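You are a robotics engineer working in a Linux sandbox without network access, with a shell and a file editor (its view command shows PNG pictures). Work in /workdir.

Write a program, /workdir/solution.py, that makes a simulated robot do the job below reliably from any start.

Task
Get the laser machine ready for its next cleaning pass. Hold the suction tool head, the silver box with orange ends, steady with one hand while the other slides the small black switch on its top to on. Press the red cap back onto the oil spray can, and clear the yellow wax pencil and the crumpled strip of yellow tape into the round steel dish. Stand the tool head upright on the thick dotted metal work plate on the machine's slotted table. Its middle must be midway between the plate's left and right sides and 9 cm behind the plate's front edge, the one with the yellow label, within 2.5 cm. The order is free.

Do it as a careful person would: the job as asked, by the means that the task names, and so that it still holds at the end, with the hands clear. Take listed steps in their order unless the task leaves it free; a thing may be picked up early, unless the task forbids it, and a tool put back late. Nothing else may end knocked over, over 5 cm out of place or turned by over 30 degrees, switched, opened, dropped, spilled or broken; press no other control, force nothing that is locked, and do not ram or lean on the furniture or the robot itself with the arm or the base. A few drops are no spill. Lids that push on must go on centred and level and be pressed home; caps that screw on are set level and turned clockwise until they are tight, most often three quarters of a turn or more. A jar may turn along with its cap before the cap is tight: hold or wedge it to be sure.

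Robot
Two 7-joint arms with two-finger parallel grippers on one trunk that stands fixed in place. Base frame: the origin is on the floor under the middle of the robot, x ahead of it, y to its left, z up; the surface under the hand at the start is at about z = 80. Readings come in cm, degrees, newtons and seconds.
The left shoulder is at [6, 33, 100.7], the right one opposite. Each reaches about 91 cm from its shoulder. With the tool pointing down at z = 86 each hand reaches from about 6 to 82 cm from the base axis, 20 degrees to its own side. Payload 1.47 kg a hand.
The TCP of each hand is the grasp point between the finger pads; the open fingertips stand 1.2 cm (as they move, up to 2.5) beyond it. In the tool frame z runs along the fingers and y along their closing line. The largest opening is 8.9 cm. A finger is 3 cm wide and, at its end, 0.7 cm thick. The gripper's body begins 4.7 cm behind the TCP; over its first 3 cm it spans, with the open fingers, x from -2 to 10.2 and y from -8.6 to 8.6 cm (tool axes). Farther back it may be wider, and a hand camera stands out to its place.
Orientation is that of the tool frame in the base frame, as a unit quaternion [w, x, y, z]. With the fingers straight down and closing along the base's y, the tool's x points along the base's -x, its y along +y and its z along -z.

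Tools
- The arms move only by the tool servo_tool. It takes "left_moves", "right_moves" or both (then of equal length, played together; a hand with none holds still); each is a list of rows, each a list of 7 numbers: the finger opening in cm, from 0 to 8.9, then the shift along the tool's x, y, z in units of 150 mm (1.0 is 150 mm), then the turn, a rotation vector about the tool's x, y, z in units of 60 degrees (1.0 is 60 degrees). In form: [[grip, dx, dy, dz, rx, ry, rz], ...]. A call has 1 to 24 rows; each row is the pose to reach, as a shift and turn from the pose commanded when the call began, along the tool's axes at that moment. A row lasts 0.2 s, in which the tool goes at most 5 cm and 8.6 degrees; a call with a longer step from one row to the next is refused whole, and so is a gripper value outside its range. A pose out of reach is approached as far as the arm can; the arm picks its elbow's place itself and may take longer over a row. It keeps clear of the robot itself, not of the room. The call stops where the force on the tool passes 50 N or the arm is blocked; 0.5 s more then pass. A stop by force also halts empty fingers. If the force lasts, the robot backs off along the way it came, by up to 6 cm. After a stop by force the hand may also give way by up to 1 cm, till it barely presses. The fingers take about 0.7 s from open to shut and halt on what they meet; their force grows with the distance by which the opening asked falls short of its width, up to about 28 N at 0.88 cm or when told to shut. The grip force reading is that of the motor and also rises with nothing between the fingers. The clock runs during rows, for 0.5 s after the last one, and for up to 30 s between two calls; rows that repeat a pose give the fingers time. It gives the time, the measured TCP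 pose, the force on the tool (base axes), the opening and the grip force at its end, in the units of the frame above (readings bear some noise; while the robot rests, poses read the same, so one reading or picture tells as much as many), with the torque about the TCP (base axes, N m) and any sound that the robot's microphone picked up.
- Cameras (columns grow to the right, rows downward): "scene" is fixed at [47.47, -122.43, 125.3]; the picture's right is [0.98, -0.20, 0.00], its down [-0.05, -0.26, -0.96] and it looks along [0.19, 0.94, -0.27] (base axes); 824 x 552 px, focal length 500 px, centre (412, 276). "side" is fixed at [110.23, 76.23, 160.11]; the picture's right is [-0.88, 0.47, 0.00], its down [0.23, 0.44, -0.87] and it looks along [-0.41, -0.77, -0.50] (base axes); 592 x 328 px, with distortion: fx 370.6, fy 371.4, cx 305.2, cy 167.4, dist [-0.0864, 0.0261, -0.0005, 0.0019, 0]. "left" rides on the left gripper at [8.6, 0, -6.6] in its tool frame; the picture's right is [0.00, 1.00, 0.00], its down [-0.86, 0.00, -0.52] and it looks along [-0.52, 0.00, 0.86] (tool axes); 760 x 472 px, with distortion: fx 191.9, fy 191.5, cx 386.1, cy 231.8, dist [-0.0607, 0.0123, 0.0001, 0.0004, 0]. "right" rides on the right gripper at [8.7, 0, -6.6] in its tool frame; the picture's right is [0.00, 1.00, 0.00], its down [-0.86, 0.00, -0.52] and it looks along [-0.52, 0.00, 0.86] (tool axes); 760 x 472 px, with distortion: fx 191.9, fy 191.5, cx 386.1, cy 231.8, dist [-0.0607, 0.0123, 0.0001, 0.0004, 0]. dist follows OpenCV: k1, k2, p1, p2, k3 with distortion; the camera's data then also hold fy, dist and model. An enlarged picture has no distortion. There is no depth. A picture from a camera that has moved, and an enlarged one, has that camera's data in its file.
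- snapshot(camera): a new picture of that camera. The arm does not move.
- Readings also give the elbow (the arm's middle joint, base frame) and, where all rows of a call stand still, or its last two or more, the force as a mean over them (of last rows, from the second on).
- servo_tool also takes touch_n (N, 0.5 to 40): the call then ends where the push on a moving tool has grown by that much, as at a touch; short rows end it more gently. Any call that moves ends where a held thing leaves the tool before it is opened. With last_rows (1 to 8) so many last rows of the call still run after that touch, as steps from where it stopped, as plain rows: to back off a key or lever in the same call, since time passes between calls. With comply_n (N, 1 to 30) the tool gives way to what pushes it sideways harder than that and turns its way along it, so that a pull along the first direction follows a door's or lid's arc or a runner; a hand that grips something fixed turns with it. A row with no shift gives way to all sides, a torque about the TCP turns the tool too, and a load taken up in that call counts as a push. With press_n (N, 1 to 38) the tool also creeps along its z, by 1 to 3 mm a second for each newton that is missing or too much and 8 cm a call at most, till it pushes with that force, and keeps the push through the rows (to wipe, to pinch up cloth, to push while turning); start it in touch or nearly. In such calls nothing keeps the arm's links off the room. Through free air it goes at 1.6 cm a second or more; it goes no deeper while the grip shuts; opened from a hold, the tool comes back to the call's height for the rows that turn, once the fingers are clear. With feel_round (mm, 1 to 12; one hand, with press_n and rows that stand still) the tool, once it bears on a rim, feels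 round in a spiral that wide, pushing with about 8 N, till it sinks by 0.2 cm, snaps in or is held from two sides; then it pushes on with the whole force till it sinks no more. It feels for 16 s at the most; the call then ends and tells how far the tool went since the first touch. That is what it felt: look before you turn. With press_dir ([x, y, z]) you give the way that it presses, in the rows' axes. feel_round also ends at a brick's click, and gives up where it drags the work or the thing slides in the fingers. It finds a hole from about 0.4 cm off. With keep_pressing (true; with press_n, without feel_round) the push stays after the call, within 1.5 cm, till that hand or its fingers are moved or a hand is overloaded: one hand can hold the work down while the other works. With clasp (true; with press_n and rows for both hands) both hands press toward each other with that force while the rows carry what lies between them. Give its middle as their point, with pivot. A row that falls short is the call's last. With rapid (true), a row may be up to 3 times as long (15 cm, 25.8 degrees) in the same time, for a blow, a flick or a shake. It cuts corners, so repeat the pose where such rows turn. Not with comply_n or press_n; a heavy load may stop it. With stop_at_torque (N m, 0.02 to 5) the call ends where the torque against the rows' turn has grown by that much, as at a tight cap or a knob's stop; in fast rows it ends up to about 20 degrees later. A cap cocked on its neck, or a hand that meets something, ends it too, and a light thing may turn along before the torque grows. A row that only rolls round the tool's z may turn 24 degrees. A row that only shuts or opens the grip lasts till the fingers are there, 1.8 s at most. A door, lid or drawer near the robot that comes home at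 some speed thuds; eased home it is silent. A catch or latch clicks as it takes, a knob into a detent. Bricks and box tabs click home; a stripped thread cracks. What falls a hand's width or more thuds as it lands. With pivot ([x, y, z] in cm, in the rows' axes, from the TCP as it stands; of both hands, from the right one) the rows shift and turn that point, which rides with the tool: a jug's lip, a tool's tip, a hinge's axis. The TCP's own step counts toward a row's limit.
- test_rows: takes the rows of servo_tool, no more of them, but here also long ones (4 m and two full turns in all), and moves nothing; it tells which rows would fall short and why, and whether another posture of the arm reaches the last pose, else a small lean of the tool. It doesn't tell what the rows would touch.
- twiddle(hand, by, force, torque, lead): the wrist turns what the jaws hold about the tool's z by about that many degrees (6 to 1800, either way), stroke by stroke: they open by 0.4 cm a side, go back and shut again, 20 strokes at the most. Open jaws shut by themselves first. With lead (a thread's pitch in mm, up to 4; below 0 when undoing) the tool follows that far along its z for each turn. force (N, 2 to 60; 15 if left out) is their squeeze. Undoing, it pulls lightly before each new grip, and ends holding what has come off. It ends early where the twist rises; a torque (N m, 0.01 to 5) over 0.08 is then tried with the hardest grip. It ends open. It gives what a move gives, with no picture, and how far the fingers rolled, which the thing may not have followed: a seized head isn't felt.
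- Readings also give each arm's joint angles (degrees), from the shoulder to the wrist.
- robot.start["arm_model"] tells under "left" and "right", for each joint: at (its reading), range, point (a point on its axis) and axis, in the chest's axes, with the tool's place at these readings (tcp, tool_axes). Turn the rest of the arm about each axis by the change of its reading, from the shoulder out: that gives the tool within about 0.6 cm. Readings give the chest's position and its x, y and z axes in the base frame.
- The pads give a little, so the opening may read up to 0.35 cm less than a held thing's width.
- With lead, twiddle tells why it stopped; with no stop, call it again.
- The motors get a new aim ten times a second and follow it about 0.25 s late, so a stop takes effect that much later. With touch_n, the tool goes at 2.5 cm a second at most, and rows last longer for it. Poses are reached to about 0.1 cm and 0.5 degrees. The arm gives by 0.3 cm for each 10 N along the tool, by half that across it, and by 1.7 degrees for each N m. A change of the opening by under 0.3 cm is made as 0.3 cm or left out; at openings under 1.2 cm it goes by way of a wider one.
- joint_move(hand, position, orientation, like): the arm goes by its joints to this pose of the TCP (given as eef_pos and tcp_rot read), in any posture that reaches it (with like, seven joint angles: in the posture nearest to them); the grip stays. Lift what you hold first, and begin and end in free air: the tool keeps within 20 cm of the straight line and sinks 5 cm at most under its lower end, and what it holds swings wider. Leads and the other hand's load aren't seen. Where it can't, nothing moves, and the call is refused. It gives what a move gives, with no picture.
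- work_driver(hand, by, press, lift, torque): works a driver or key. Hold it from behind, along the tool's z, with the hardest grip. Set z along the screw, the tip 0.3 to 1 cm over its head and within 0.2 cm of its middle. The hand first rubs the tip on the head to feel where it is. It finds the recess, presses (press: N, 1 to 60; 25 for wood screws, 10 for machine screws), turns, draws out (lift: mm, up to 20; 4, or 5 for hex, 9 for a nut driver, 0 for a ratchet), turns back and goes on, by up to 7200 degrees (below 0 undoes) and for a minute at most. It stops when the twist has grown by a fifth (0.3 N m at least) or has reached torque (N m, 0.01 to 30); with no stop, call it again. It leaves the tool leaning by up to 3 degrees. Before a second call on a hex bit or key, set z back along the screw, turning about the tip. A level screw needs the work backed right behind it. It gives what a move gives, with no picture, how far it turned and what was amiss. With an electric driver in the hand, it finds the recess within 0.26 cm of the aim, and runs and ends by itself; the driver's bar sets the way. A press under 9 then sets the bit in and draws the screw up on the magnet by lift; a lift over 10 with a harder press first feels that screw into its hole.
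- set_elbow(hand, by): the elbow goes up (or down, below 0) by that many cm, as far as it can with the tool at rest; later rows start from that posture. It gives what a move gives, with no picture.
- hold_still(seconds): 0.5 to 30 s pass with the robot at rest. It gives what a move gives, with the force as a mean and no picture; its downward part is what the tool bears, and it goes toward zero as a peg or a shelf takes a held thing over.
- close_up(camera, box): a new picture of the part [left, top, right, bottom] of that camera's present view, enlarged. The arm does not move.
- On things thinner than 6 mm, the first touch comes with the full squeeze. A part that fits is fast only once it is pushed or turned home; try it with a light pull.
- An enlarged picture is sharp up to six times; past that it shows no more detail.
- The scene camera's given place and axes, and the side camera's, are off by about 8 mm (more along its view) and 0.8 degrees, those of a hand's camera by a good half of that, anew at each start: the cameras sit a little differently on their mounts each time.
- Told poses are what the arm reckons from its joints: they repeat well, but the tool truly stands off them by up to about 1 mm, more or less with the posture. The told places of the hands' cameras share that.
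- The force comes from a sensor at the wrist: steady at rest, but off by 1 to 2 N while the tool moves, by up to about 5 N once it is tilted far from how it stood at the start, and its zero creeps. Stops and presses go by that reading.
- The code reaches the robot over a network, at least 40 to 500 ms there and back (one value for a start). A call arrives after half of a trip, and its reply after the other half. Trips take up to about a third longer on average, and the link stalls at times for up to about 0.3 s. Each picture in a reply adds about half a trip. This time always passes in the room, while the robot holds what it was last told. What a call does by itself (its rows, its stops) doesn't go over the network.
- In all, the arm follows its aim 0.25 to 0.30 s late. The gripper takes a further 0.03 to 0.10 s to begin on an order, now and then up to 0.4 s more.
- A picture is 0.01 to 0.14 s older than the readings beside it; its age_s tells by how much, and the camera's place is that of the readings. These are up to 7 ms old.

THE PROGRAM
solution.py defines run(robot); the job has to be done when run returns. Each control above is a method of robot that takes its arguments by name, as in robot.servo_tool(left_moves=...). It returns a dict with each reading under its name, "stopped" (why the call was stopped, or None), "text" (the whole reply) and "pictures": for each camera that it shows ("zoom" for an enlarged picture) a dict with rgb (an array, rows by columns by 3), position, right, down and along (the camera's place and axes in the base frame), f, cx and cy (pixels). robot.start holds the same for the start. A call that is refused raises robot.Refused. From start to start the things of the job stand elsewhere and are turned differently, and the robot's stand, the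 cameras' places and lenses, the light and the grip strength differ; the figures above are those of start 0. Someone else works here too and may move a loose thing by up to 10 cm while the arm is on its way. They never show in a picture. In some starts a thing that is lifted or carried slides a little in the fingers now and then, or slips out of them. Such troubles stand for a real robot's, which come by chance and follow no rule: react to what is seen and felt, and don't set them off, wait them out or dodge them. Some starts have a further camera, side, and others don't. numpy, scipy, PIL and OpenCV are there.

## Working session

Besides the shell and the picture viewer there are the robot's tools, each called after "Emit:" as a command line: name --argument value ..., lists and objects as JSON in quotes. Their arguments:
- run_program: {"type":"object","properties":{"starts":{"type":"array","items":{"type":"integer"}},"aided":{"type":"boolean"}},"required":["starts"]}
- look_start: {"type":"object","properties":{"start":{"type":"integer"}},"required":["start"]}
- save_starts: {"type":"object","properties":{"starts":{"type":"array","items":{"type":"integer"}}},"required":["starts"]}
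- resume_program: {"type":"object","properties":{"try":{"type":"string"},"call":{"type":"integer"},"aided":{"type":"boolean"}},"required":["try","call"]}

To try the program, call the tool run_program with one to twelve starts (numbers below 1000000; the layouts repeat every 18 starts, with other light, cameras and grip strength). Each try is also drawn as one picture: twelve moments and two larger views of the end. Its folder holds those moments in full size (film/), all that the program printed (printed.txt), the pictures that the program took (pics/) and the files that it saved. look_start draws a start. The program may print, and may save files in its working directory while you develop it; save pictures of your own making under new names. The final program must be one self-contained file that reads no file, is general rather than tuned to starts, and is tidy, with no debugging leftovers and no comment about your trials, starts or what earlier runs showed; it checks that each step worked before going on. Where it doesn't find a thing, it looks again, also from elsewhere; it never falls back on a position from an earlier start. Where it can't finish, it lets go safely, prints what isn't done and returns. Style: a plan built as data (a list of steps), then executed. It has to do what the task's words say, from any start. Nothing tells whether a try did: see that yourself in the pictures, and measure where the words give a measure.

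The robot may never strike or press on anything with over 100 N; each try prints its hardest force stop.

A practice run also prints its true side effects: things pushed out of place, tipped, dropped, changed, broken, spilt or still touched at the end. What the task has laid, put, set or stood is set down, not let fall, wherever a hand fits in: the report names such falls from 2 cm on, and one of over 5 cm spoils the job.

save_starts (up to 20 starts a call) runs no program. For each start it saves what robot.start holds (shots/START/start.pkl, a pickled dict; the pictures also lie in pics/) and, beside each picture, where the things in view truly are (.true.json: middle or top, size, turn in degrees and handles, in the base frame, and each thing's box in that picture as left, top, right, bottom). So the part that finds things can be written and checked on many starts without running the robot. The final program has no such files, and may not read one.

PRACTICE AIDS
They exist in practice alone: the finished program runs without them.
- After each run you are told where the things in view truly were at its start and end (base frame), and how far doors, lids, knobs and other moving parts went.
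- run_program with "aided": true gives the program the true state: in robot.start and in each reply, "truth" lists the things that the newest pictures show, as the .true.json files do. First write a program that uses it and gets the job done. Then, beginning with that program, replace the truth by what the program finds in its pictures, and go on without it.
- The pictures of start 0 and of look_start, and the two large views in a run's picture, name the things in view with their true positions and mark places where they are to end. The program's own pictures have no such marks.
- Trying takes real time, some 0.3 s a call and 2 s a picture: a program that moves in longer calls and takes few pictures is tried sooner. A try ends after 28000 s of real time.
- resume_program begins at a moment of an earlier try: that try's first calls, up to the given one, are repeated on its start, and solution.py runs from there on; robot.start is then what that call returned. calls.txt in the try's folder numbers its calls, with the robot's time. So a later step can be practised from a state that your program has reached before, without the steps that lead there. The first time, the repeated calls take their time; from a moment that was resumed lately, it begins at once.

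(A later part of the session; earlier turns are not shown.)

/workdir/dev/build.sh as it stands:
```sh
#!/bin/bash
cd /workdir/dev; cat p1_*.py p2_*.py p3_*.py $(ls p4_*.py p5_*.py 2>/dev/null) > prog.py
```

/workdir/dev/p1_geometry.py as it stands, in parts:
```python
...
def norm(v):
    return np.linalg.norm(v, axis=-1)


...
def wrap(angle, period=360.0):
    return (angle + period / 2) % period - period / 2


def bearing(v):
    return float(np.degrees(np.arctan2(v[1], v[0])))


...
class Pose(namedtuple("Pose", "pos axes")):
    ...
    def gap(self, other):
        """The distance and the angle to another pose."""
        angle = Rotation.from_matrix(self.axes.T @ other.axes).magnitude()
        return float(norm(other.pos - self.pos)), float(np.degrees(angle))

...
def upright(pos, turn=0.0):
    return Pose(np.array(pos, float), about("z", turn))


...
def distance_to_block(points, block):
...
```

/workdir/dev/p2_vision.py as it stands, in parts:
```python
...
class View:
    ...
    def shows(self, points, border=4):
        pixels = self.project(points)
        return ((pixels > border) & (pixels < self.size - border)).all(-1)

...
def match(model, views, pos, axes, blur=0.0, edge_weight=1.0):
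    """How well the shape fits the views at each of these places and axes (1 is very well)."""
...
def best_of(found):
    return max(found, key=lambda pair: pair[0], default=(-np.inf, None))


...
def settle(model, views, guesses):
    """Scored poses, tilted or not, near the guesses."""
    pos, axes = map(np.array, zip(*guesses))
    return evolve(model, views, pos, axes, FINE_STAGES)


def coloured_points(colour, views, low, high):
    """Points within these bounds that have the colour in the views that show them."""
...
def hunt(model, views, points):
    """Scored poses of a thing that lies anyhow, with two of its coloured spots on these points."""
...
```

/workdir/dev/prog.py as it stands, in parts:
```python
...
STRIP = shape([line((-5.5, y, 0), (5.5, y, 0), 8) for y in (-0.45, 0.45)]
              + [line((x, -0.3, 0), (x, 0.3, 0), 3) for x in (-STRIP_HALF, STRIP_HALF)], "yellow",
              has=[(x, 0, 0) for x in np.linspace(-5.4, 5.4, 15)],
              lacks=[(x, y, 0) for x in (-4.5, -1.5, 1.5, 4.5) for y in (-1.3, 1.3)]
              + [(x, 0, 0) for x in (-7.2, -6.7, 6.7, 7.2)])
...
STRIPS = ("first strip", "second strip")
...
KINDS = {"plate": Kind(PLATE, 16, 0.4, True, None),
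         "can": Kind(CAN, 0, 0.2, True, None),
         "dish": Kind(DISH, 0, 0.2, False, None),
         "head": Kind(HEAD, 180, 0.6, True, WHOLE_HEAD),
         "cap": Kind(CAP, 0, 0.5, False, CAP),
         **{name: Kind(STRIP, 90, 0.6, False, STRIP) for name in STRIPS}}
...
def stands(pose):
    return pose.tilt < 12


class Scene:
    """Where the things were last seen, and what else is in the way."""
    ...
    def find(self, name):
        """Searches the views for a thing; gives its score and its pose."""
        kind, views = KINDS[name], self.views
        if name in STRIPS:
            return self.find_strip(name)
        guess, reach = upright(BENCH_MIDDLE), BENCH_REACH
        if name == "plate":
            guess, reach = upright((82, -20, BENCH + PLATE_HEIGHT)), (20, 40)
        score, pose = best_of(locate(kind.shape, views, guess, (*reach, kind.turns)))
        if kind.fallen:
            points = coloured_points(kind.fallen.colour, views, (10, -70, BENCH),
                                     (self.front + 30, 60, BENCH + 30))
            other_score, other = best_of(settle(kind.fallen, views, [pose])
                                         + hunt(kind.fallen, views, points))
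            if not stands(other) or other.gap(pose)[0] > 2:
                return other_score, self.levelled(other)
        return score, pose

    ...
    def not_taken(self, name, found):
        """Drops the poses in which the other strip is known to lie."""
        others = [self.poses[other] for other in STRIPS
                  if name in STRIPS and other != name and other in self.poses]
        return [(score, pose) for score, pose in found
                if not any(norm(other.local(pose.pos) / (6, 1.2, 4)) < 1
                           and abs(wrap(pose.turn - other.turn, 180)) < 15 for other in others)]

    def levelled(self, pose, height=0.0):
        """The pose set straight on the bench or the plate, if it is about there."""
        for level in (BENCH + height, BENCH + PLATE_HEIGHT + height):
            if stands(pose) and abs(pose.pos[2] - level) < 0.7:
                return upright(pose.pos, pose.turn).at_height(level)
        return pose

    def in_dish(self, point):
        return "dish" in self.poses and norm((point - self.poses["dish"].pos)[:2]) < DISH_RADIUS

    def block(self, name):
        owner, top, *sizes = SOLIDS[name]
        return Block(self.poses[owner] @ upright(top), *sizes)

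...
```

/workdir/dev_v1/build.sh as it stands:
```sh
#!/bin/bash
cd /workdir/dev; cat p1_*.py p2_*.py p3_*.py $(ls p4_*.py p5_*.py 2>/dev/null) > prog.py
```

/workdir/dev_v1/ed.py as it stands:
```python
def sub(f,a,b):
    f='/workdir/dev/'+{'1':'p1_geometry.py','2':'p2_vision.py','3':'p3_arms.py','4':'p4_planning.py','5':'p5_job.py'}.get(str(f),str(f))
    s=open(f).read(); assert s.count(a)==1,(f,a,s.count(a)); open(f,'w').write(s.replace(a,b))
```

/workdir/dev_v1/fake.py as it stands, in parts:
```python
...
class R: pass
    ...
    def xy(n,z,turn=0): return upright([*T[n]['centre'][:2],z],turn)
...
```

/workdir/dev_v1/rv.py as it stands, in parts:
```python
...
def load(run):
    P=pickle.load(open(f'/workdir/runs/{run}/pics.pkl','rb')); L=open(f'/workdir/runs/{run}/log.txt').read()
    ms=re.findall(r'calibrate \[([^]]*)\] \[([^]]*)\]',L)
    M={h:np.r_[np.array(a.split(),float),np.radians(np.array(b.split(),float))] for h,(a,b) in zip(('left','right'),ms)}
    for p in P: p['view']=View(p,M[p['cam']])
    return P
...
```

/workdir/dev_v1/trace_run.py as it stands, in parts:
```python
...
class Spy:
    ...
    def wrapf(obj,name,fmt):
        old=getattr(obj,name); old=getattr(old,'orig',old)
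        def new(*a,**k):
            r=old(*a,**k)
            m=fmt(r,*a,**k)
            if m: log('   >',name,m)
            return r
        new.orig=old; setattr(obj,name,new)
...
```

```bash
cd /workdir && for f in dev/trace_run.py dev/sol_trace.py dev/show.sh dev/rv.py dev/mont.py dev/fake.py tmp/p1.py tmp/t5.py tmp/t6.py dev/ed.py dev/truth.py; do echo "## $f"; cat $f; done; grep -n "def find_strips" -A60 dev_v1/p2_vision.py
```

```text
## dev/trace_run.py
"""Development wrapper: runs dev/prog.py and logs what it does."""
import sys,time,traceback,pickle; sys.path.insert(0,'/workdir/dev')
import numpy as np, prog
np.set_printoptions(precision=2,suppress=True,linewidth=250)
class Spy:
    def __init__(s,r,log): s.r=r; s.log=log; s.start=r.start; s.Refused=r.Refused; s.n=0; s.last={}; s.pics=[]; s.npic=0
    def __getattr__(s,k):
        fn=getattr(s.r,k)
        def call(**kw):
            s.n+=1
            try: rep=fn(**kw)
            except s.r.Refused as e: s.log(f'#{s.n} {k} REFUSED {e}'); raise
            h=kw.get('hand') or kw.get('camera') or ('left' if 'left_moves' in kw else 'right')
            if k=='test_rows': s.log(f'#{s.n} test {h} '+rep['text'][:200].replace('\n',' ')); return rep
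            if k in('snapshot','close_up'):
                p=list(rep['pictures'].values())[0]; s.npic+=1
                T={t['name'].split()[-1]:(t['centre'],t.get('yaw'),t.get('tilt'),t.get('handles')) for t in rep.get('truth',[]) if 'laser' not in t['name'] and t['centre'][2]<125}
                for a,(c,yaw,tilt,_) in T.items():
                    if a in('head','can','pencil','tape','dish','lid'):
                        if a in s.last and (np.linalg.norm(np.subtract(c,s.last[a][0]))>0.9 or abs((tilt or 0)-(s.last[a][2] or 0))>4): s.log(f'   TRUTH {a} {c} yaw {yaw} tilt {tilt}')
                        s.last[a]=(c,yaw,tilt)
                s.pics.append(dict(p,cam=h,n=s.n,truth=T,kind=k)); s.log(f'#{s.n} {k} {h} pic{len(s.pics)-1}'); return rep
            g=lambda w: np.array(rep[f'{h}_{w}'])
            heard=[l for l in rep['text'].split('\n') if l.startswith('heard')]
            o={a:b for a,b in kw.items() if a in('touch_n','press_n','comply_n')}
            s.log(f"#{s.n} t{rep['time_s']:.0f} {k[:5]} {h[0]} {o or ''} p{g('eef_pos')} F{g('force')} M{g('moment')} w{g('grip_width')} gf{g('grip_force')} el{g('elbow').round()} q{g('joint angles').round().astype(int)} {heard or ''} {(rep['stopped'] or '')[:110]}")
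            return rep
        return call
def run(robot):
    f=open('log.txt','w'); t0=time.time()
    def log(*a): print(*a,file=f,flush=True)
    spy=Spy(robot,log)
    def P(p): return f'{p.pos} {prog.wrap(p.turn):.1f}'
    def wrapf(obj,name,fmt):
        old=getattr(obj,name); old=getattr(old,'orig',old)
        def new(*a,**k):
            r=old(*a,**k)
            m=fmt(r,*a,**k)
            if m: log('   >',name,m)
            return r
        new.orig=old; setattr(obj,name,new)
    names={id(k.shape):n for n,k in prog.KINDS.items()}
    wrapf(prog,'locate',lambda r,m,v,*a:f'{names[id(m)]} n{len(v)} {r[0]:.2f} {P(r[1])}')
    wrapf(prog,'polish',lambda r,m,v,g,step,t:f'{names[id(m)]} zoom {r[0]:.2f} {P(r[1])}' if step<0.25 else '')
    wrapf(prog,'calibrate',lambda r,v:f'{r[0][:3]} {np.degrees(r[0][3:])} n{len(r[1])}')
    wrapf(prog,'locate_held_cap',lambda r,v,g:f'{r[0]:.2f} {P(r[1])} shift {g.local(r[1].pos)}')
    wrapf(prog,'find_strips',lambda r,*a:' | '.join(f'{P(s.pose)} L{s.length:.1f} W{s.width:.2f}' for s in r) or 'none')
    wrapf(prog.Job,'slider_travel',lambda r,*a:f'{r:.2f}')
    wrapf(prog.Job,'begin',lambda r,j,w:f'{r.hand.name} of {len(w)} lean {np.degrees(np.arccos(np.clip(-r.poses[-1].axes[2,2],-1,1))):.0f} '+' '.join(str(p.pos.round()) for p in r.poses)+f' hd {prog.wrap(prog.bearing(r.poses[-1].axes[:,1])+90):.0f}')
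    def pr(*a): print(*a); log('PRINT',*a)
    prog.print=pr
    try: prog.run(spy)
    except Exception: log(traceback.format_exc()); print(traceback.format_exc()[-600:])
    log('real',round(time.time()-t0),'cpu',round(time.process_time()))
    pickle.dump(spy.pics,open('pics.pkl','wb'))
## dev/sol_trace.py
import sys; sys.path.insert(0,'/workdir/dev')
from trace_run import run
## dev/show.sh
#!/bin/bash
grep -v "joint l\|joint r\|snapshot\|close_up" /workdir/runs/$1/log.txt | sed 's/ M\[[^]]*\]//; s/ el\[[^]]*\]//; s/ q\[[^]]*\]//; s/  */ /g; s/stopped.\{0,3\}//'
## dev/rv.py
"""Views of a run with its mounts."""
import sys,pickle,re; sys.path.insert(0,'/workdir/dev')
from prog import *
np.set_printoptions(precision=2,suppress=True,linewidth=200)
def load(run):
    P=pickle.load(open(f'/workdir/runs/{run}/pics.pkl','rb')); L=open(f'/workdir/runs/{run}/log.txt').read()
    ms=re.findall(r'calibrate \[([^]]*)\] \[([^]]*)\]',L)
    M={h:np.r_[np.array(a.split(),float),np.radians(np.array(b.split(),float))] for h,(a,b) in zip(('left','right'),ms)}
    for p in P: p['view']=View(p,M[p['cam']])
    return P
def rect(v,plane,reach,ppc=20,grid=2):
    g=np.stack(np.meshgrid(np.arange(-reach[0],reach[0],1/ppc),np.arange(reach[1],-reach[1],-1/ppc),[0.]),-1)[:,:,0]
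    im=cv2.remap(v.rgb,v.project(plane.point(g)),None,cv2.INTER_CUBIC)
    o=im.copy(); 
    for k in range(-20,21,grid):
        x=int((k+reach[0])*ppc); y=int((reach[1]-k)*ppc); c=(0,255,0) if k==0 else (0,200,255)
        cv2.line(o,(x,0),(x,o.shape[0]),c,1); cv2.line(o,(0,y),(o.shape[1],y),c,1)
    return cv2.addWeighted(im,.7,o,.3,0)
## dev/mont.py
import pickle,sys,cv2,numpy as np
def mont(ims,cols=3,w=500,h=311,out='tmp/a.png',labels=None):
    T=[]
    for k,im in enumerate(ims):
        s=min(w/im.shape[1],h/im.shape[0]); a=cv2.resize(im,None,fx=s,fy=s,interpolation=cv2.INTER_AREA)[:h,:w]
        t=np.zeros((h,w,3),np.uint8); t[:a.shape[0],:a.shape[1]]=a if a.ndim==3 else a[...,None]
        cv2.putText(t,str(labels[k] if labels else k),(4,16),0,0.55,(0,255,0),2); T.append(t)
    while len(T)%cols: T.append(T[0]*0)
    cv2.imwrite(out,np.vstack([np.hstack(T[i:i+cols]) for i in range(0,len(T),cols)])[...,::-1])
if __name__=='__main__':
    P=pickle.load(open(f'runs/{sys.argv[1]}/pics.pkl','rb')); tags=sys.argv[2].split(',')
    I=[i for i,p in enumerate(P) if p['tag'] in tags]
    cols=int(sys.argv[3]) if len(sys.argv)>3 else 3; w=1500//cols
    mont([P[i]['rgb'] for i in I],cols,w,int(w*.64),labels=[f"{i} {P[i]['tag']}" for i in I])
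## dev/fake.py
import sys; sys.path.insert(0,'/workdir/dev')
from prog import *
from truth import *
class R: pass
def setup(i):
    r=R(); r.start=start(i); hands=[Hand(r,n) for n in('left','right')]
    T=truth(i%18+18); T.update(truth(i)); sc=Scene()
    def xy(n,z,turn=0): return upright([*T[n]['centre'][:2],z],turn)
    sc.poses=dict(head=xy('suction tool head',80),can=xy('penetrating oil can',80),cap=xy('lid',80) if 'lid' in T else upright((32,22,80)),dish=xy('steel parts dish',80),
      tape=xy('crumpled tape',80.4,T['crumpled tape']['yaw']),pencil=xy('wax pencil',80.4,T['wax pencil']['yaw']+90),plate=xy('metal work plate',94).shifted(np.array([-23.15,-2.8,0])))
    return sc,hands
## tmp/p1.py
import sys; sys.path.insert(0,'dev')
from fake import *
import time
np.set_printoptions(precision=0,suppress=True,linewidth=200)
def desc(r,k=3):
    if not r: return 'NONE'
    o,t=r[0]; p=o.poses[k]; return f"{o.hand.name[0]} h{bearing(p.axes[:,1])+90:.0f} l{np.degrees(np.arccos(-p.axes[2,2])):.0f} n{len(r)}"
for i in range(18):
    sc,H=setup(i); t=time.time()
    if i==0: print(H[0].chain.wrist,H[0].chain.length)
    far=lambda h: np.array([[20,-h.side*58,112,5.]])
    goal=sc.poses['plate']@upright((GOAL_DEPTH,0,0))
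    hold=rank(sc,hold_options(sc,H[0]),far,H); s=f'{i} hold {desc(hold)}'
    if hold:
        B=H[0].balls(hold[0][1][-1]); s+=' push '+desc(rank(sc,push_options(sc,H[1]),lambda h:B,H),2)
    s+=' | carry '+desc(rank(sc,carry_options(sc,H,goal),far,H))
    for n,tg in (('tape','dish'),('pencil','dish'),('cap','can')):
        s+=f' | {n} '+desc(rank(sc,pick_options(sc,H,n,sc.poses[tg].pos),far,H))
    print(s,round(time.time()-t,1))
## tmp/t5.py
import sys,time; sys.path.insert(0,'dev')
from rv import *
def surveys(run):
    P=load(run); L=open(f'runs/{run}/log.txt').read().split('\n'); out=[]; cur=[]; nc=0
    for l in L:
        m=re.match(r'#\d+ snapshot \w+ pic(\d+)',l)
        if m: cur.append(P[int(m[1])])
        if 'calibrate' in l:
            nc+=1
            if nc%2==0: out.append(cur[-10:]); cur=[]
    return out
if __name__=='__main__':
  for run,model,col,key,idx in (('013_start6',WHOLE_HEAD,'orange','head',(0,1,2)),('012_start1',STRIP,'yellow','pencil',(5,6)),('012_start3',STRIP,'yellow','tape',(1,2)),('013_start6',CAP,'red','lid',(0,))):
    S=surveys(run)
    for i in idx:
        if i>=len(S): continue
        V=[p['view'] for p in S[i]]; t=time.time()
        pts=coloured_points(col,V,(12,-65,79),(95,55,104 if key=='head' else 87)); t1=time.time()-t
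        R=hunt(model,V,pts); tr=[p['truth'][key] for p in S[i] if key in p['truth']][:1]
        print(run,i,len(pts),f'{t1:.1f} {time.time()-t:.1f}s',tr)
        for s,p in R[:8:2]: print(f'    {s:.2f}',p.point((0,0,{'head':9.7,'lid':2.3}.get(key,0))),p.axes[:,0 if col=='yellow' else 2],p.axes[:,1] if key=='head' else '')
## tmp/t6.py
import sys,time,glob; sys.path.insert(0,'dev')
from rv import *
for run in sorted(glob.glob('runs/01[23]_start*'))[int(sys.argv[1])::2]:
    run=run[5:]; P=load(run)[:10]; sc=Scene(); sc.views=[p['view'] for p in P]; T={}; t=time.time()
    for p in P: T.update(p['truth'])
    s=run
    for name in KINDS:
        score,p=sc.find(name)
        if p is None: s+=' none'; continue
        sc.poses[name]=p
        if name in('plate','can','dish'): continue
        c=p.point((0,0,{'head':9.7,'cap':2.3}.get(name,0))); tr=[T[n][0] for n in {'head':['head'],'cap':['lid']}.get(name,('pencil','tape')) if n in T]
        e=min((c-t for t in tr),key=norm) if tr else c*0
        s+=f' | {name[0]} {score:.2f} '+(f'{norm(e[:2]):.1f},{e[2]:.1f} t{p.tilt:.0f}' if norm(e)<3 else f'X{c.round().astype(int)}')
    pts=coloured_points("yellow",sc.views,(8,-70,79.5),(sc.front-15,60,87))
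    for o in STRIPS: pts=pts[distance_to_block(pts,sc.block(o))>.8]
    R=[r for r in hunt(STRIP,sc.views,pts) if min(norm(r[1].pos-sc.poses[o].pos) for o in STRIPS)>4]
    print(s,'| 3rd',len(pts),R and (round(R[0][0],2),R[0][1].pos.round()),f'{time.time()-t:.0f}s',flush=True)
## dev/ed.py
def sub(f,a,b):
    f='/workdir/dev/'+{'1':'p1_geometry.py','2':'p2_vision.py','3':'p3_arms.py','4':'p4_planning.py','5':'p5_job.py'}.get(str(f),str(f))
    s=open(f).read(); assert s.count(a)==1,(f,a,s.count(a)); open(f,'w').write(s.replace(a,b))
## dev/truth.py
import json,glob,pickle
def truth(i):
    T={}
    for f in glob.glob(f'/workdir/shots/{i}/pics/*.true.json'):
        for t in json.load(open(f))['things']: T[t['name']]=t
    return T
def start(i): return pickle.load(open(f'/workdir/shots/{i}/start.pkl','rb'))
379:def find_strips(views, plane, reach):
380-    """Long thin yellow things that lie in the plane, within reach (x, y) of its origin."""
381-    cell = 0.12
382-    grid = flat_grid(reach, cell)
383-    places, yellow, weights = plane.point(grid), 0.0, 1e-9
384-    for view in views:
385-        weight = view.shows(places) / norm(places - view.pose.pos) ** 2
386-        yellow += weight * view.sample("yellow", view.project(places))
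387-        weights += weight
388-    yellow = (yellow / weights > 0.55).astype(np.uint8)
389-    count, labels = cv2.connectedComponents(cv2.dilate(yellow, np.ones((5, 5), np.uint8)))
390-    ways, strips = about("z", np.arange(0, 180, 3.0)[:, None])[:, :, 1], []
391-    for label in range(1, count):
392-        points = grid[(labels == label) & (yellow > 0)]
393-        for _ in range(2):
394-            if len(points) * cell ** 2 < 3:
395-                break
396-            some = points[::len(points) // 300 + 1]
397-            offsets = some @ ways.T
398-            votes = np.maximum(1 - np.abs(offsets[::4, None] - offsets) / 1.2, 0).sum(1)
399-            seed, way = np.unravel_index(votes.argmax(), votes.shape)
400-            on = np.abs(points @ ways[way] - offsets[::4][seed, way]) < 1.3
401-            middle = points[on].mean(0)
402-            along = np.linalg.svd(points[on] - middle, full_matrices=False)[2][0]
403-            low, high = np.percentile((points[on] - middle) @ along, (0.1, 99.9))
404-            pose = plane @ upright(middle + (low + high) / 2 * along, bearing(along))
405-            strips.append(Strip(pose, high - low + cell, on.sum() * cell ** 2 / (high - low + cell)))
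406-            points = points[~on]
407-    return [strip for strip in strips if 0.3 < strip.width < 2.8]
408-
409-
```

```bash
cd /workdir && bash dev/build.sh && cat > tmp/t7.py <<'EOF'
import sys,time,glob; sys.path.insert(0,'dev')
from rv import *
for run in ('012_start3','013_start10'):
    P=load(run)[:10]; sc=Scene(); sc.views=[p['view'] for p in P]; T={}
    for p in P: T.update(p['truth'])
    print(run,{k:T[k][:2] for k in T if k in('pencil','tape','dish')})
    for name in ('plate','dish'): sc.poses[name]=sc.find(name)[1]
    pts=coloured_points("yellow",sc.views,(8,-70,79.5),(sc.front-15,60,87))
    print(len(pts),{k:(norm(pts-T[k][0])<7).sum() for k in('pencil','tape')})
    for k in('pencil','tape'):
        some=pts[norm(pts-T[k][0])<7]
        R=hunt(STRIP,sc.views,some)
        print(k,[(round(s,2),p.pos,round(bearing(p.axes[:,0]))) for s,p in R[:2]])
        g=upright(T[k][0],T[k][1]+(90 if k=='pencil' else 0))
        print('  per view',[ (round(float(match(STRIP,[v],g.pos[None],g.axes)[0]),2),int(v.shows(g.pos[None])[0])) for v in sc.views])
EOF
python tmp/t7.py
```

```text
012_start3 {'pencil': ([40.8, -10.5, 80.4], 160.0), 'dish': ([37.1, 6.0, 82.1], -157.0), 'tape': ([18.1, -20.6, 80.2], -85.0)}
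1500 {'pencil': np.int64(390), 'tape': np.int64(1088)}
pencil [(np.float64(1.14), array([ 40.67, -10.47,  80.68]), 70), (np.float64(1.14), array([ 40.67, -10.49,  80.61]), 70)]
  per view [(1.72, 1), (1.73, 1), (0.0, 0), (1.74, 1), (0.0, 0), (1.64, 1), (1.66, 1), (0.0, 0), (1.52, 1), (1.07, 1)]
tape [(np.float64(0.8), array([ 18.03, -20.54,  80.3 ]), -84), (np.float64(0.8), array([ 18.04, -20.55,  80.35]), 96)]
  per view [(0.0, 0), (1.52, 1), (0.0, 0), (1.32, 1), (0.0, 0), (1.37, 1), (0.0, 0), (0.0, 0), (1.37, 1), (1.41, 1)]
013_start10 {'pencil': ([32.8, -4.7, 80.4], 87.0), 'dish': ([29.4, 10.7, 82.1], -77.0), 'tape': ([27.7, -22.3, 80.2], 51.0)}
1500 {'pencil': np.int64(362), 'tape': np.int64(1138)}
pencil [(np.float64(1.06), array([32.7 , -4.73, 80.5 ]), -3), (np.float64(1.05), array([32.76, -4.71, 80.5 ]), -3)]
  per view [(1.72, 1), (1.19, 1), (0.0, 0), (1.74, 1), (0.0, 0), (1.67, 1), (1.67, 1), (0.0, 0), (1.09, 1), (1.35, 1)]
tape [(np.float64(0.81), array([ 27.69, -22.2 ,  80.24]), -130), (np.float64(0.81), array([ 27.81, -22.1 ,  80.39]), 50)]
  per view [(0.01, 0), (1.49, 1), (0.0, 0), (1.44, 1), (0.0, 0), (1.61, 1), (0.0, 0), (0.0, 0), (1.59, 1), (1.54, 1)]
```

```bash
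cd /workdir && cat > tmp/t7.py <<'EOF'
import sys,time,glob; sys.path.insert(0,'dev')
from rv import *
for run in ('012_start3','013_start10'):
    P=load(run)[:10]; sc=Scene(); sc.views=[p['view'] for p in P]; T={}
    for p in P: T.update(p['truth'])
    print(run,{k:T[k][:2] for k in T if k in('pencil','tape','dish')})
    for name in ('plate','dish'): sc.poses[name]=sc.find(name)[1]
    s,p=sc.find(STRIPS[0]); print(s,p); sc.poses[STRIPS[0]]=p
    pts=coloured_points("yellow",sc.views,(8,-70,79.5),(sc.front-15,60,87))
    pts=pts[distance_to_block(pts,sc.block(STRIPS[0]))>.8]
    print(len(pts),{k:(norm(pts-T[k][0])<7).sum() for k in('pencil','tape')})
    R=hunt(STRIP,sc.views,pts)
    print([(round(s,2),p.pos,round(bearing(p.axes[:,0]))) for s,p in R[:8]])
EOF
python tmp/t7.py
```

```text
012_start3 {'pencil': ([40.8, -10.5, 80.4], 160.0), 'dish': ([37.1, 6.0, 82.1], -157.0), 'tape': ([18.1, -20.6, 80.2], -85.0)}
1.1385742959118832 Pose(pos=array([ 40.66, -10.46,  80.4 ]), axes=array([[ 0.35, -0.94,  0.  ],
       [ 0.94,  0.35,  0.  ],
       [ 0.  ,  0.  ,  1.  ]]))
1240 {'pencil': np.int64(130), 'tape': np.int64(1088)}
[(np.float64(1.14), array([ 40.66, -10.47,  80.65]), -110), (np.float64(1.14), array([ 40.68, -10.48,  80.66]), 70), (np.float64(1.14), array([ 40.65, -10.45,  80.66]), -110), (np.float64(1.14), array([ 40.67, -10.45,  80.59]), 70), (np.float64(1.14), array([ 40.69, -10.46,  80.6 ]), -110), (np.float64(1.14), array([ 40.66, -10.52,  80.61]), 70), (np.float64(1.14), array([ 40.68, -10.5 ,  80.52]), -110), (np.float64(1.14), array([ 40.7 , -10.45,  80.71]), 70)]
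013_start10 {'pencil': ([32.8, -4.7, 80.4], 87.0), 'dish': ([29.4, 10.7, 82.1], -77.0), 'tape': ([27.7, -22.3, 80.2], 51.0)}
1.0566811296911856 Pose(pos=array([32.67, -4.72, 80.4 ]), axes=array([[-1.  , -0.04, -0.  ],
       [ 0.04, -1.  ,  0.  ],
       [ 0.  , -0.  ,  1.  ]]))
1176 {'pencil': np.int64(38), 'tape': np.int64(1138)}
[(np.float64(0.81), array([ 27.77, -22.13,  80.34]), -130), (np.float64(0.81), array([ 27.76, -22.13,  80.36]), -130), (np.float64(0.81), array([ 27.77, -22.16,  80.36]), -130), (np.float64(0.81), array([ 27.77, -22.13,  80.4 ]), -130), (np.float64(0.81), array([ 27.73, -22.16,  80.4 ]), 51), (np.float64(0.81), array([ 27.78, -22.1 ,  80.39]), -130), (np.float64(0.8), array([ 27.78, -22.14,  80.38]), 50), (np.float64(0.8), array([ 27.81, -22.22,  80.4 ]), 51)]
```

```bash
cd /workdir && cat > tmp/e.py <<'EOF'
import sys; sys.path.insert(0,'dev')
from ed import sub
sub(4,'''        for other in STRIPS:
            if other in self.poses:
                points = points[distance_to_block(points, self.block(other)) > 0.8]
        inside = np.array([self.in_dish(point) for point in points], bool)
        for some in (points[~inside], points):
            score, pose = best_of(self.not_taken(name, hunt(STRIP, self.views, some)))
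            if score > KINDS[name].least:
''','''        apart = np.full(len(points), np.inf)
        for other in STRIPS:
            if other in self.poses:
                apart = distance_to_block(points, self.block(other))
        inside = np.array([self.in_dish(point) for point in points], bool)
        for some in (points[~inside & (apart > 3)], points[apart > 1.5], points[apart > 0.6]):
            score, pose = best_of(self.not_taken(name, hunt(STRIP, self.views, some)))
            if score > KINDS[name].least / 1.5:
''')
EOF
python tmp/e.py && bash dev/build.sh && sed -i 's/sc.block(o))>.8\]/sc.block(o))>3]/' tmp/t6.py && (OMP_NUM_THREADS=1 python tmp/t6.py 0 > tmp/o0 2>&1 & OMP_NUM_THREADS=1 python tmp/t6.py 1 > tmp/o1 2>&1; wait; cat tmp/o0 tmp/o1)
```

```text
012_start1 | h 0.71 0.0,0.0 t0 | c 0.74 0.2,0.0 t0 | f 0.86 0.1,0.0 t0 | s 0.79 0.0,0.2 t0 | 3rd 165 [] 35s
012_start3 | h 1.10 0.1,0.0 t0 | c 0.71 0.3,0.0 t0 | f 1.14 0.1,0.0 t0 | s 0.80 0.1,0.2 t0 | 3rd 257 [] 34s
013_start10 | h 0.66 0.1,0.0 t0 | c 0.74 0.1,0.0 t0 | f 1.06 0.1,0.0 t0 | s 0.81 0.1,0.2 t0 | 3rd 47 [] 33s
013_start12 | h 0.54 0.2,0.0 t0 | c 0.74 0.1,0.0 t0 | f 1.13 0.2,0.0 t0 | s 0.82 0.1,0.2 t0 | 3rd 25 [] 36s
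013_start6 | h 0.85 0.1,0.0 t0 | c 0.76 0.1,0.0 t0 | f 0.98 0.2,0.0 t0 | s 0.80 0.0,0.2 t0 | 3rd 117 [] 34s
013_start8 | h 1.09 0.1,0.0 t0 | c 0.73 0.4,-0.2 t13 | f 0.81 0.2,0.2 t0 | s 0.56 0.1,0.0 t0 | 3rd 149 [] 32s
012_start2 | h 1.07 0.1,0.0 t0 | c 0.74 0.2,0.0 t0 | f 1.13 0.2,0.0 t0 | s 0.81 0.3,0.2 t0 | 3rd 8 [] 33s
012_start4 | h 0.74 0.2,0.0 t0 | c 0.82 0.2,0.0 t0 | f 1.06 0.2,0.0 t0 | s 0.69 0.3,0.2 t0 | 3rd 156 [] 34s
013_start11 | h 1.00 0.2,0.0 t0 | c 0.74 0.1,0.0 t0 | f 0.79 0.1,0.0 t0 | s 0.61 0.3,0.2 t0 | 3rd 76 [] 34s
013_start5 | h 0.67 0.3,0.0 t0 | c 0.80 0.1,0.0 t0 | f 0.85 0.2,0.0 t0 | s 0.82 0.1,0.2 t0 | 3rd 239 [] 35s
013_start7 | h 0.93 0.1,0.0 t0 | c 0.77 0.0,0.0 t0 | f 0.82 0.1,0.2 t0 | s 0.78 0.2,0.0 t0 | 3rd 223 [] 34s
013_start9 | h 0.70 0.1,0.0 t0 | c 0.72 0.2,0.0 t0 | f 0.93 0.1,0.0 t0 | s 0.81 0.2,0.2 t0 | 3rd 30 [] 33s
```

```bash
cd /workdir && cat > tmp/e.py <<'EOF'
import sys; sys.path.insert(0,'dev')
from ed import sub
sub(4,'''            other_score, other = best_of(settle(kind.fallen, views, [pose])
                                         + hunt(kind.fallen, views, points))
            if not stands(other) or other.gap(pose)[0] > 2:
                return other_score, self.levelled(other)
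''','''            other_score, other = best_of(settle(kind.fallen, views, [pose])
                                         + hunt(kind.fallen, views, points))
            if other_score > match(kind.fallen, views, pose.pos[None], pose.axes)[0] + 0.1:
                return other_score, self.levelled(other)
''')
sub('trace_run.py','''    def P(p): return f'{p.pos} {prog.wrap(p.turn):.1f}'
''','''    def P(p): return 'None' if p is None else f'{p.pos} {prog.wrap(p.turn):.1f}'+(f' tilt {p.tilt:.1f} z{p.axes[:,2]}' if p.tilt>.5 else '')
''')
sub('trace_run.py','''    wrapf(prog,'locate',lambda r,m,v,*a:f'{names[id(m)]} n{len(v)} {r[0]:.2f} {P(r[1])}')
    wrapf(prog,'polish',lambda r,m,v,g,step,t:f'{names[id(m)]} zoom {r[0]:.2f} {P(r[1])}' if step<0.25 else '')
''','''    names[id(prog.WHOLE_HEAD)]='whole'; B=prog.best_of
    wrapf(prog,'locate',lambda r,m,v,*a:f'{names[id(m)]} n{len(v)} {B(r)[0]:.2f} {P(B(r)[1])}')
    wrapf(prog,'settle',lambda r,m,v,*a:f'{names[id(m)]} n{len(v)} {B(r)[0]:.2f} {P(B(r)[1])}')
    wrapf(prog,'hunt',lambda r,m,v,p:f'{names[id(m)]} pts{len(p)} {B(r)[0]:.2f} {P(B(r)[1])}')
    wrapf(prog.Scene,'find',lambda r,s,n:f'{n} {r[0]:.2f} {P(r[1])}')
    wrapf(prog.Job,'held_head',lambda r,j,h,held:f'{"same" if r is held else "CHANGED"} expected {P(h.pose@held)}')
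    wrapf(prog,'polish',lambda r,m,v,g,step,t:f'{names[id(m)]} zoom {r[0]:.2f} {P(r[1])}' if step<0.25 else '')
''')
sub('trace_run.py','''    wrapf(prog,'find_strips',lambda r,*a:' | '.join(f'{P(s.pose)} L{s.length:.1f} W{s.width:.2f}' for s in r) or 'none')
''','')
sub('fake.py',"      tape=xy('crumpled tape',80.4,T['crumpled tape']['yaw']),pencil=xy('wax pencil',80.4,T['wax pencil']['yaw']+90),plate","      **{STRIPS[0]:xy('crumpled tape',80.4,T['crumpled tape']['yaw']),STRIPS[1]:xy('wax pencil',80.4,T['wax pencil']['yaw']+90)},plate")
EOF
python tmp/e.py && bash dev/build.sh && sed -i "s/(('tape','dish'),('pencil','dish'),('cap','can'))/((STRIPS[0],'dish'),(STRIPS[1],'dish'),('cap','can'))/; s/s+=f' | {n} '/s+=f' | {n[0]} '/" tmp/p1.py && OMP_NUM_THREADS=1 python tmp/p1.py
```

```text
24.684912287088775 72.48267550619782
0 hold l h-48 l60 n8 push r h0 l0 n3 | carry r h0 l55 n8 | f r h-4 l0 n8 | s r h28 l0 n8 | c l h-40 l0 n8 3.5
1 hold l h-45 l75 n8 push r h0 l0 n6 | carry r h0 l55 n8 | f r h242 l0 n8 | s l h171 l0 n8 | c l h20 l0 n8 3.5
2 hold l h-35 l60 n8 push r h0 l0 n6 | carry r h0 l55 n8 | f r h42 l0 n8 | s l h179 l0 n8 | c l h20 l0 n8 3.9
3 hold l h-24 l60 n8 push r h0 l0 n3 | carry r h0 l55 n8 | f l h-85 l0 n8 | s l h250 l0 n8 | c l h220 l0 n4 3.5
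4 hold l h-49 l60 n8 push r h0 l0 n3 | carry r h0 l55 n8 | f r h70 l0 n8 | s l h183 l0 n8 | c l h-60 l0 n8 3.3
5 hold l h-52 l60 n8 push r h0 l0 n5 | carry r h0 l55 n8 | f r h33 l0 n8 | s l h-89 l0 n8 | c l h-40 l0 n8 3.3
6 hold l h-40 l75 n8 push r h0 l0 n6 | carry r h0 l55 n8 | f l h35 l0 n8 | s l h257 l0 n8 | c l h-20 l0 n8 2.8
7 hold l h-45 l75 n8 push r h0 l0 n3 | carry r h0 l55 n8 | f l h-74 l0 n8 | s l h-88 l0 n8 | c l h-20 l0 n8 4.4
8 hold l h-31 l75 n8 push r h0 l0 n5 | carry r h0 l65 n8 | f r h-64 l0 n8 | s l h269 l0 n8 | c l h220 l0 n3 3.4
9 hold l h-36 l60 n8 push r h0 l0 n6 | carry r h0 l65 n8 | f r h-57 l0 n8 | s l h205 l0 n8 | c l h200 l0 n2 3.6
10 hold l h-48 l60 n8 push r h0 l0 n6 | carry r h0 l55 n8 | f l h231 l0 n8 | s l h177 l0 n8 | c l h200 l0 n4 4.1
11 hold l h-41 l45 n8 push r h0 l0 n6 | carry r h0 l75 n8 | f r h14 l0 n8 | s r h-62 l0 n8 | c r h100 l0 n8 3.5
12 hold l h-59 l60 n8 push r h0 l0 n4 | carry NONE | f r h150 l0 n7 | s l h-36 l0 n8 | c l h20 l0 n8 3.6
13 hold l h-42 l75 n8 push r h0 l0 n6 | carry r h0 l75 n8 | f l h-43 l0 n8 | s l h-48 l0 n8 | c l h0 l0 n8 2.9
14 hold l h-46 l75 n8 push r h0 l0 n4 | carry l h0 l65 n8 | f l h17 l0 n8 | s l h-85 l0 n8 | c l h220 l0 n1 3.9
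15 hold l h-46 l45 n8 push r h0 l0 n6 | carry r h0 l55 n8 | f r h-74 l0 n8 | s l h20 l0 n8 | c r h100 l0 n8 4.0
16 hold l h-52 l60 n8 push r h0 l0 n3 | carry r h0 l55 n8 | f r h-83 l0 n8 | s r h-18 l0 n4 | c l h20 l0 n8 4.3
17 hold l h-54 l60 n8 push r h0 l0 n3 | carry r h0 l55 n8 | f r h250 l0 n7 | s l h-41 l0 n8 | c l h-40 l0 n8 3.6
```

Emit:
run_program --starts '[13,14,15]' --aided true

```text
start 13: the program ran to its end; ended at 316 s after 215 calls; force stops 0; side effects: none; picture: runs/014_start13/film.png
truly, at the start (base frame, cm): suction tool head middle [53.6, -15.4, 89.7], turned -90.0 degrees; tool head switch middle [53.3, -23.2, 92.8], slid to 0.0 (shut 0.0, open 0.9); penetrating oil can middle [47.6, 16.0, 88.1], turned 93.0 degrees; wax pencil middle [28.0, -18.7, 80.4], turned 42.0 degrees; steel parts dish middle [30.8, 4.5, 82.1], turned 176.0 degrees; crumpled tape middle [42.5, -27.7, 80.2], turned -43.0 degrees; metal work plate middle [103.7, -28.2, 92.0], turned -90.0 degrees; load key middle [52.8, 32.0, 88.1], slid to -0.0 (shut 0.0, open 0.4); lid middle [32.0, 30.0, 82.3], turned -90.0 degrees; chuck turn key middle [57.4, 30.6, 88.1], slid to -0.0 (shut 0.0, open 0.4); sooty test piece middle [56.5, 15.0, 80.4], turned -102.0 degrees; head up key middle [57.4, 34.9, 88.1], slid to -0.0 (shut 0.0, open 0.4)
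truly, at the end (base frame, cm): suction tool head middle [89.9, -31.3, 103.5], turned -96.0 degrees; tool head switch middle [88.8, -39.9, 106.6], slid to 0.9 (shut 0.0, open 0.9); penetrating oil can middle [47.8, 16.0, 88.1], turned 93.0 degrees; wax pencil middle [30.9, 4.4, 81.8], turned 50.0 degrees; steel parts dish middle [30.8, 4.5, 82.1], turned 176.0 degrees; crumpled tape middle [30.8, 4.6, 82.3], turned -80.0 degrees; metal work plate middle [103.6, -28.2, 92.0], turned -90.0 degrees; start key middle [52.8, 55.0, 88.1], slid to -0.0 (shut 0.0, open 0.4); stop key middle [52.8, 48.5, 88.1], slid to -0.0 (shut 0.0, open 0.4); head left key middle [57.4, 56.4, 88.1], slid to -0.0 (shut 0.0, open 0.4)
truly, parts that move: tool head switch slides from 0 (shut) to 9 (open) mm: 0 at the start, 0 to 9 on the way, 9 at the end; load key slides from 0 (shut) to 4 (open) mm: -0 at the start, -0 to -0 on the way, -0 at the end; chuck turn key slides from 0 (shut) to 4 (open) mm: -0 at the start, -0 to -0 on the way, -0 at the end; head up key slides from 0 (shut) to 4 (open) mm: -0 at the start, -0 to -0 on the way, -0 at the end; park key slides from 0 (shut) to 4 (open) mm: -0 at the start, -0 to -0 on the way, -0 at the end; power dial turns from 0 (shut) to 120 (open) degrees: 60 at the start, 60 to 60 on the way, 60 at the end; head down key slides from 0 (shut) to 4 (open) mm: -0 at the start, -0 to -0 on the way, -0 at the end; emergency stop slides from 0 (shut) to 7 (open) mm: 0 at the start, 0 to 0 on the way, 0 at the end
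Trying to stand the tool head on the work plate: the right hand did not arrive: stopped in row 5 (right hand): the held thing left the tool; the commanded pose is now the measured one
All done.

start 14: the program ran to its end; ended at 357 s after 195 calls; force stops 0; side effects: tool head tipped; picture: runs/014_start14/film.png
truly, at the start (base frame, cm): suction tool head middle [52.1, -19.7, 89.7], turned -90.0 degrees; tool head switch middle [51.9, -27.5, 92.8], slid to 0.0 (shut 0.0, open 0.9); penetrating oil can middle [27.3, 45.0, 88.1], turned -61.0 degrees; wax pencil middle [20.8, -4.0, 80.4], turned 5.0 degrees; steel parts dish middle [38.1, 17.5, 82.1], turned 75.0 degrees; crumpled tape middle [30.3, -16.1, 80.2], turned 17.0 degrees; metal work plate middle [98.6, -3.2, 92.0], turned -90.0 degrees
truly, at the end (base frame, cm): suction tool head middle [96.2, -6.8, 97.3], turned -94.0 degrees; tool head switch middle [98.5, -15.7, 98.2], slid to 0.9 (shut 0.0, open 0.9); penetrating oil can middle [27.2, 44.9, 88.1], turned -61.0 degrees; wax pencil middle [38.1, 17.2, 82.6], turned 10.0 degrees; steel parts dish middle [38.1, 17.5, 82.1], turned 74.0 degrees; crumpled tape middle [37.9, 17.4, 82.1], turned 23.0 degrees; metal work plate middle [98.6, -3.2, 92.0], turned -90.0 degrees; lid middle [27.2, 44.9, 95.3], turned -89.0 degrees; load key middle [47.8, 57.0, 88.1], slid to -0.0 (shut 0.0, open 0.4); park key middle [47.8, 63.5, 88.1], slid to -0.0 (shut 0.0, open 0.4); stop key middle [47.8, 73.5, 88.1], slid to -0.0 (shut 0.0, open 0.4); head up key middle [52.4, 59.9, 88.1], slid to -0.0 (shut 0.0, open 0.4); chuck turn key middle [52.4, 55.6, 88.1], slid to -0.0 (shut 0.0, open 0.4); head down key middle [52.4, 64.2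, 88.1], slid to -0.0 (shut 0.0, open 0.4); table in key middle [52.4, 68.5, 88.1], slid to -0.0 (shut 0.0, open 0.4); start key middle [47.8, 80.0, 88.1], slid to -0.0 (shut 0.0, open 0.4)
truly, parts that move: tool head switch slides from 0 (shut) to 9 (open) mm: 0 at the start, 0 to 9 on the way, 9 at the end; chuck turn key slides from 0 (shut) to 4 (open) mm: -0 at the start, -0 to -0 on the way, -0 at the end; emergency stop slides from 0 (shut) to 7 (open) mm: 0 at the start, 0 to 0 on the way, 0 at the end; load key slides from 0 (shut) to 4 (open) mm: -0 at the start, -0 to -0 on the way, -0 at the end; head up key slides from 0 (shut) to 4 (open) mm: -0 at the start, -0 to -0 on the way, -0 at the end; park key slides from 0 (shut) to 4 (open) mm: -0 at the start, -0 to -0 on the way, -0 at the end; power dial turns from 0 (shut) to 120 (open) degrees: 60 at the start, 60 to 60 on the way, 60 at the end; head down key slides from 0 (shut) to 4 (open) mm: -0 at the start, -0 to -0 on the way, -0 at the end
Trying to stand the tool head on the work plate: the left hand did not arrive: stopped in row 1 (left hand): the held thing left the tool; the commanded pose is now the measured one
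Trying to stand the tool head on the work plate: no hand has a free way there
Trying to stand the tool head on the work plate: no hand has a free way there
Trying to stand the tool head on the work plate: no hand has a free way there
Trying to stand the tool head on the work plate: no hand has a free way there
Trying to stand the tool head on the work plate: no hand has a free way there
Trying to stand the tool head on the work plate: no hand has a free way there
Trying to stand the tool head on the work plate: no hand has a free way there
Not done: stand the tool head on the work plate

start 15: the program ran to its end; ended at 291 s after 187 calls; force stops 0; side effects: none; picture: runs/014_start15/film.png
truly, at the start (base frame, cm): suction tool head middle [41.4, -9.8, 89.7], turned -90.0 degrees; tool head switch middle [41.1, -17.6, 92.8], slid to 0.0 (shut 0.0, open 0.9); penetrating oil can middle [30.2, 14.3, 88.1], turned 94.0 degrees; wax pencil middle [23.0, -32.6, 80.4], turned 110.0 degrees; steel parts dish middle [27.0, 2.0, 82.1], turned -90.0 degrees; crumpled tape middle [36.2, -50.9, 80.2], turned -74.0 degrees; metal work plate middle [98.6, -28.2, 92.0], turned -90.0 degrees; sooty test piece middle [47.5, 9.0, 80.4], turned -102.0 degrees; lid middle [23.0, 24.0, 82.3], turned -90.0 degrees; rusty test piece middle [51.0, 17.0, 80.4], turned -82.0 degrees; load key middle [47.8, 32.0, 88.1], slid to -0.0 (shut 0.0, open 0.4); chuck turn key middle [52.4, 30.6, 88.1], slid to -0.0 (shut 0.0, open 0.4)
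truly, at the end (base frame, cm): suction tool head middle [84.9, -31.0, 103.5], turned -89.0 degrees; tool head switch middle [84.8, -39.7, 106.6], slid to 0.9 (shut 0.0, open 0.9); penetrating oil can middle [30.3, 14.4, 88.1], turned 94.0 degrees; wax pencil middle [27.0, 1.8, 81.8], turned -50.0 degrees; steel parts dish middle [27.0, 2.0, 82.1], turned -90.0 degrees; crumpled tape middle [27.0, 2.0, 82.3], turned -60.0 degrees; metal work plate middle [98.6, -28.2, 92.0], turned -90.0 degrees; table out key middle [52.4, 47.8, 88.1], slid to -0.0 (shut 0.0, open 0.4); park key middle [47.8, 38.5, 88.1], slid to -0.0 (shut 0.0, open 0.4); table in key middle [52.4, 43.5, 88.1], slid to -0.0 (shut 0.0, open 0.4); head down key middle [52.4, 39.2, 88.1], slid to -0.0 (shut 0.0, open 0.4)
truly, parts that move: tool head switch slides from 0 (shut) to 9 (open) mm: 0 at the start, 0 to 9 on the way, 9 at the end; load key slides from 0 (shut) to 4 (open) mm: -0 at the start, -0 to -0 on the way, -0 at the end; chuck turn key slides from 0 (shut) to 4 (open) mm: -0 at the start, -0 to -0 on the way, -0 at the end; head up key slides from 0 (shut) to 4 (open) mm: -0 at the start, -0 to -0 on the way, -0 at the end; power dial turns from 0 (shut) to 120 (open) degrees: 60 at the start, 60 to 60 on the way, 60 at the end; park key slides from 0 (shut) to 4 (open) mm: -0 at the start, -0 to -0 on the way, -0 at the end; emergency stop slides from 0 (shut) to 7 (open) mm: 0 at the start, 0 to 0 on the way, 0 at the end; head down key slides from 0 (shut) to 4 (open) mm: -0 at the start, -0 to -0 on the way, -0 at the end
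Trying to press the cap onto the can: the right hand did not arrive: out of reach
All done.
```

```bash
cd /workdir && bash dev/show.sh 014_start14 | tail -n 62 | cut -c1-230
```

```text
 > locate second strip n1 1.71 [20.76 -3.84 80.4 ] -85.2
#125 t221 servo l p[20.84 -3.77 88.91] F[-0.4 -0.5 -0.2] w3.52 gf0.0 
 > locate second strip n1 1.69 [20.76 -3.8 80.4 ] -85.2
#127 t223 servo l p[20.67 -3.82 84.87] F[-0.4 -0.1 0.6] w3.52 gf0.0 
#128 t226 servo l {'touch_n': 2} p[20.77 -3.78 82.48] F[-0.1 -0.1 0.8] w3.52 gf0.1  row 12 (left hand): the force on the tool changed by as much as was asked; the commanded pose now l
#129 t227 servo l p[20.75 -3.79 82.59] F[ 0. -0.4 -0.2] w3.52 gf0.1 
#130 t228 servo l p[20.75 -3.8 82.59] F[-0.3 -0.2 -0.1] w0.85 gf28.2 
#131 test left every row is in reach
 > begin left of 8 lean 0 [21. -4. 83.] [21. -4. 88.] [38. 17. 88.] [38. 17. 84.] hd -80
#132 t230 servo l p[20.8 -3.76 88.09] F[-0.1 -0.5 -0.1] w0.85 gf27.3 
#133 t233 servo l p[38.04 17.4 87.96] F[-0.1 -0.2 -0.3] w0.85 gf27.7 
 TRUTH pencil [38.1, 17.2, 85.7] yaw 10.0 tilt 0
 > locate dish n1 0.46 [38. 17.5 80. ] 0.0
#135 t234 servo l p[37.97 17.55 87.52] F[ 0. -0.3 -0.1] w0.85 gf27.8 
#136 t237 servo l {'touch_n': 2} p[38. 17.5 84.83] F[-0.5 -0.1 0.7] w0.85 gf27.9  row 11 (left hand): the force on the tool changed by as much as was asked; the commanded pose now l
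#137 t238 servo l p[38.03 17.48 84.84] F[-0.1 -0.2 -0.1] w0.85 gf27.7 
#138 t240 servo l p[38.04 17.48 84.9 ] F[ 0.1 -0.2 0.3] w1.73 gf0.1 
#139 t242 servo l p[37.99 17.51 96.9 ] F[ 0. -0.4 -0.2] w1.73 gf0.1 
 TRUTH pencil [38.1, 17.2, 82.6] yaw 10.0 tilt 4
 > locate second strip n1 1.46 [38.1 17.1 82.1] -80.4
#141 t245 servo l p[ 38.03 17.43 102.98] F[-0.2 -0.1 -0.3] w1.73 gf0.1 
#142 t246 servo l p[ 37.99 17.46 110.92] F[ 0.1 -0.1 -0.2] w1.73 gf0.1 
#146 test left every row is in reach
 > begin left of 8 lean 65 [ 43. -14. 111.] [ 43. -14. 107.] [ 47. -14. 102.] [ 52. -14. 97.] [ 52. -14. 113.] [ 85. -1. 113.] [ 85. -1. 111.] [ 74. -1. 116.] hd 0
#147 t255 servo l p[ 43.29 -14.44 111.01] F[ 1.1 2.8 -2.9] w8.88 gf0.0 
#148 t256 servo l p[ 43.31 -14.55 106.67] F[ 1. 2.7 -3.2] w8.88 gf0.1 
 > locate head n1 1.44 [ 52.13 -19.74 80. ] -0.4
 > polish head zoom 1.41 [ 52.11 -19.7 80. ] -0.5
#151 t258 servo l p[ 46.88 -13.99 102.26] F[ 0.6 2.5 -2.6] w8.88 gf0.1 
 > locate head n1 1.46 [ 52.18 -19.7 80. ] -0.1
 > polish head zoom 1.39 [ 52.18 -19.68 80. ] -0.1
#154 t263 servo l {'touch_n': 4} p[ 52.43 -14.09 96.67] F[ 0.9 2.7 -2.8] w8.88 gf0.0 
 > locate head n1 0.80 [ 52.18 -19.71 80. ] -0.1
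 > polish head zoom 0.75 [ 52.13 -19.71 80. ] -0.4
#157 t266 servo l p[ 52.4 -14.07 96.67] F[ 0.7 3.2 -2.7] w4.05 gf28.0 
#158 t269 servo l p[ 52.45 -14.16 112.76] F[ 1.1 2.5 -14.2] w4.05 gf27.5 
#159 t271 servo l p[ 75.63 -4.42 112.45] F[ 0.7 2.5 -14.2] w4.05 gf28.4 
#160 t274 servo l p[ 85.03 -0.38 112.75] F[ 0.7 2.5 -14.7] w4.05 gf27.7 
 TRUTH head [84.9, -6.0, 105.2] yaw -90.0 tilt 1
 > settle head n1 0.69 [83.29 -5.93 95.53] 3.6 tilt 5.3 z[ 0.09 -0. 1. ]
 > held_head CHANGED expected [84.84 -6.08 96.11] -0.1
#162 t277 servo l p[ 85.1 -0.54 113.08] F[ 0.8 2.7 -3. ] w0.0 gf22.7  row 1 (left hand): the held thing left the tool; the commanded pose is now the measured one
PRINT Trying to stand the tool head on the work plate: the left hand did not arrive:  row 1 (left hand): the held thing left the tool; the commanded pose is now the measured one
#163 t279 servo l p[ 85.11 -0.56 112.7 ] F[ 0.9 2.8 -3.1] w8.88 gf0.2 
#164 t282 servo l p[ 57.47 -0.48 112.65] F[ 0.9 2.9 -3.1] w8.88 gf0.0 
 TRUTH head [96.2, -6.8, 97.3] yaw -94.0 tilt 76
 > calibrate [-0.08 -0.08 1.69] [-0.2 0.4 -0.05] n276
#183 t312 servo r p[ 40.03 -25. 114. ] F[ 0.1 -0.3 -0.1] w8.88 gf0.1 
 > calibrate [-0.32 0.08 -0.93] [-0. 0.5 -0.1] n385
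 > locate head n10 0.07 [57.1 51.73 80. ] -28.7
 > settle whole n10 0.04 [56.31 51.86 80.08] -18.9 tilt 8.1 z[ 0.11 -0.09 0.99]
 > hunt whole pts1365 0.41 [86.64 -6.06 94.99] -3.6 tilt 74.9 z[ 0.96 -0.06 0.26]
 > find head 0.41 [86.64 -6.06 94.99] -3.6 tilt 74.9 z[ 0.96 -0.06 0.26]
PRINT Trying to stand the tool head on the work plate: no hand has a free way there
PRINT Trying to stand the tool head on the work plate: no hand has a free way there
PRINT Trying to stand the tool head on the work plate: no hand has a free way there
PRINT Trying to stand the tool head on the work plate: no hand has a free way there
PRINT Trying to stand the tool head on the work plate: no hand has a free way there
PRINT Trying to stand the tool head on the work plate: no hand has a free way there
PRINT Trying to stand the tool head on the work plate: no hand has a free way there
PRINT Not done: stand the tool head on the work plate
real 1272 cpu 751
```

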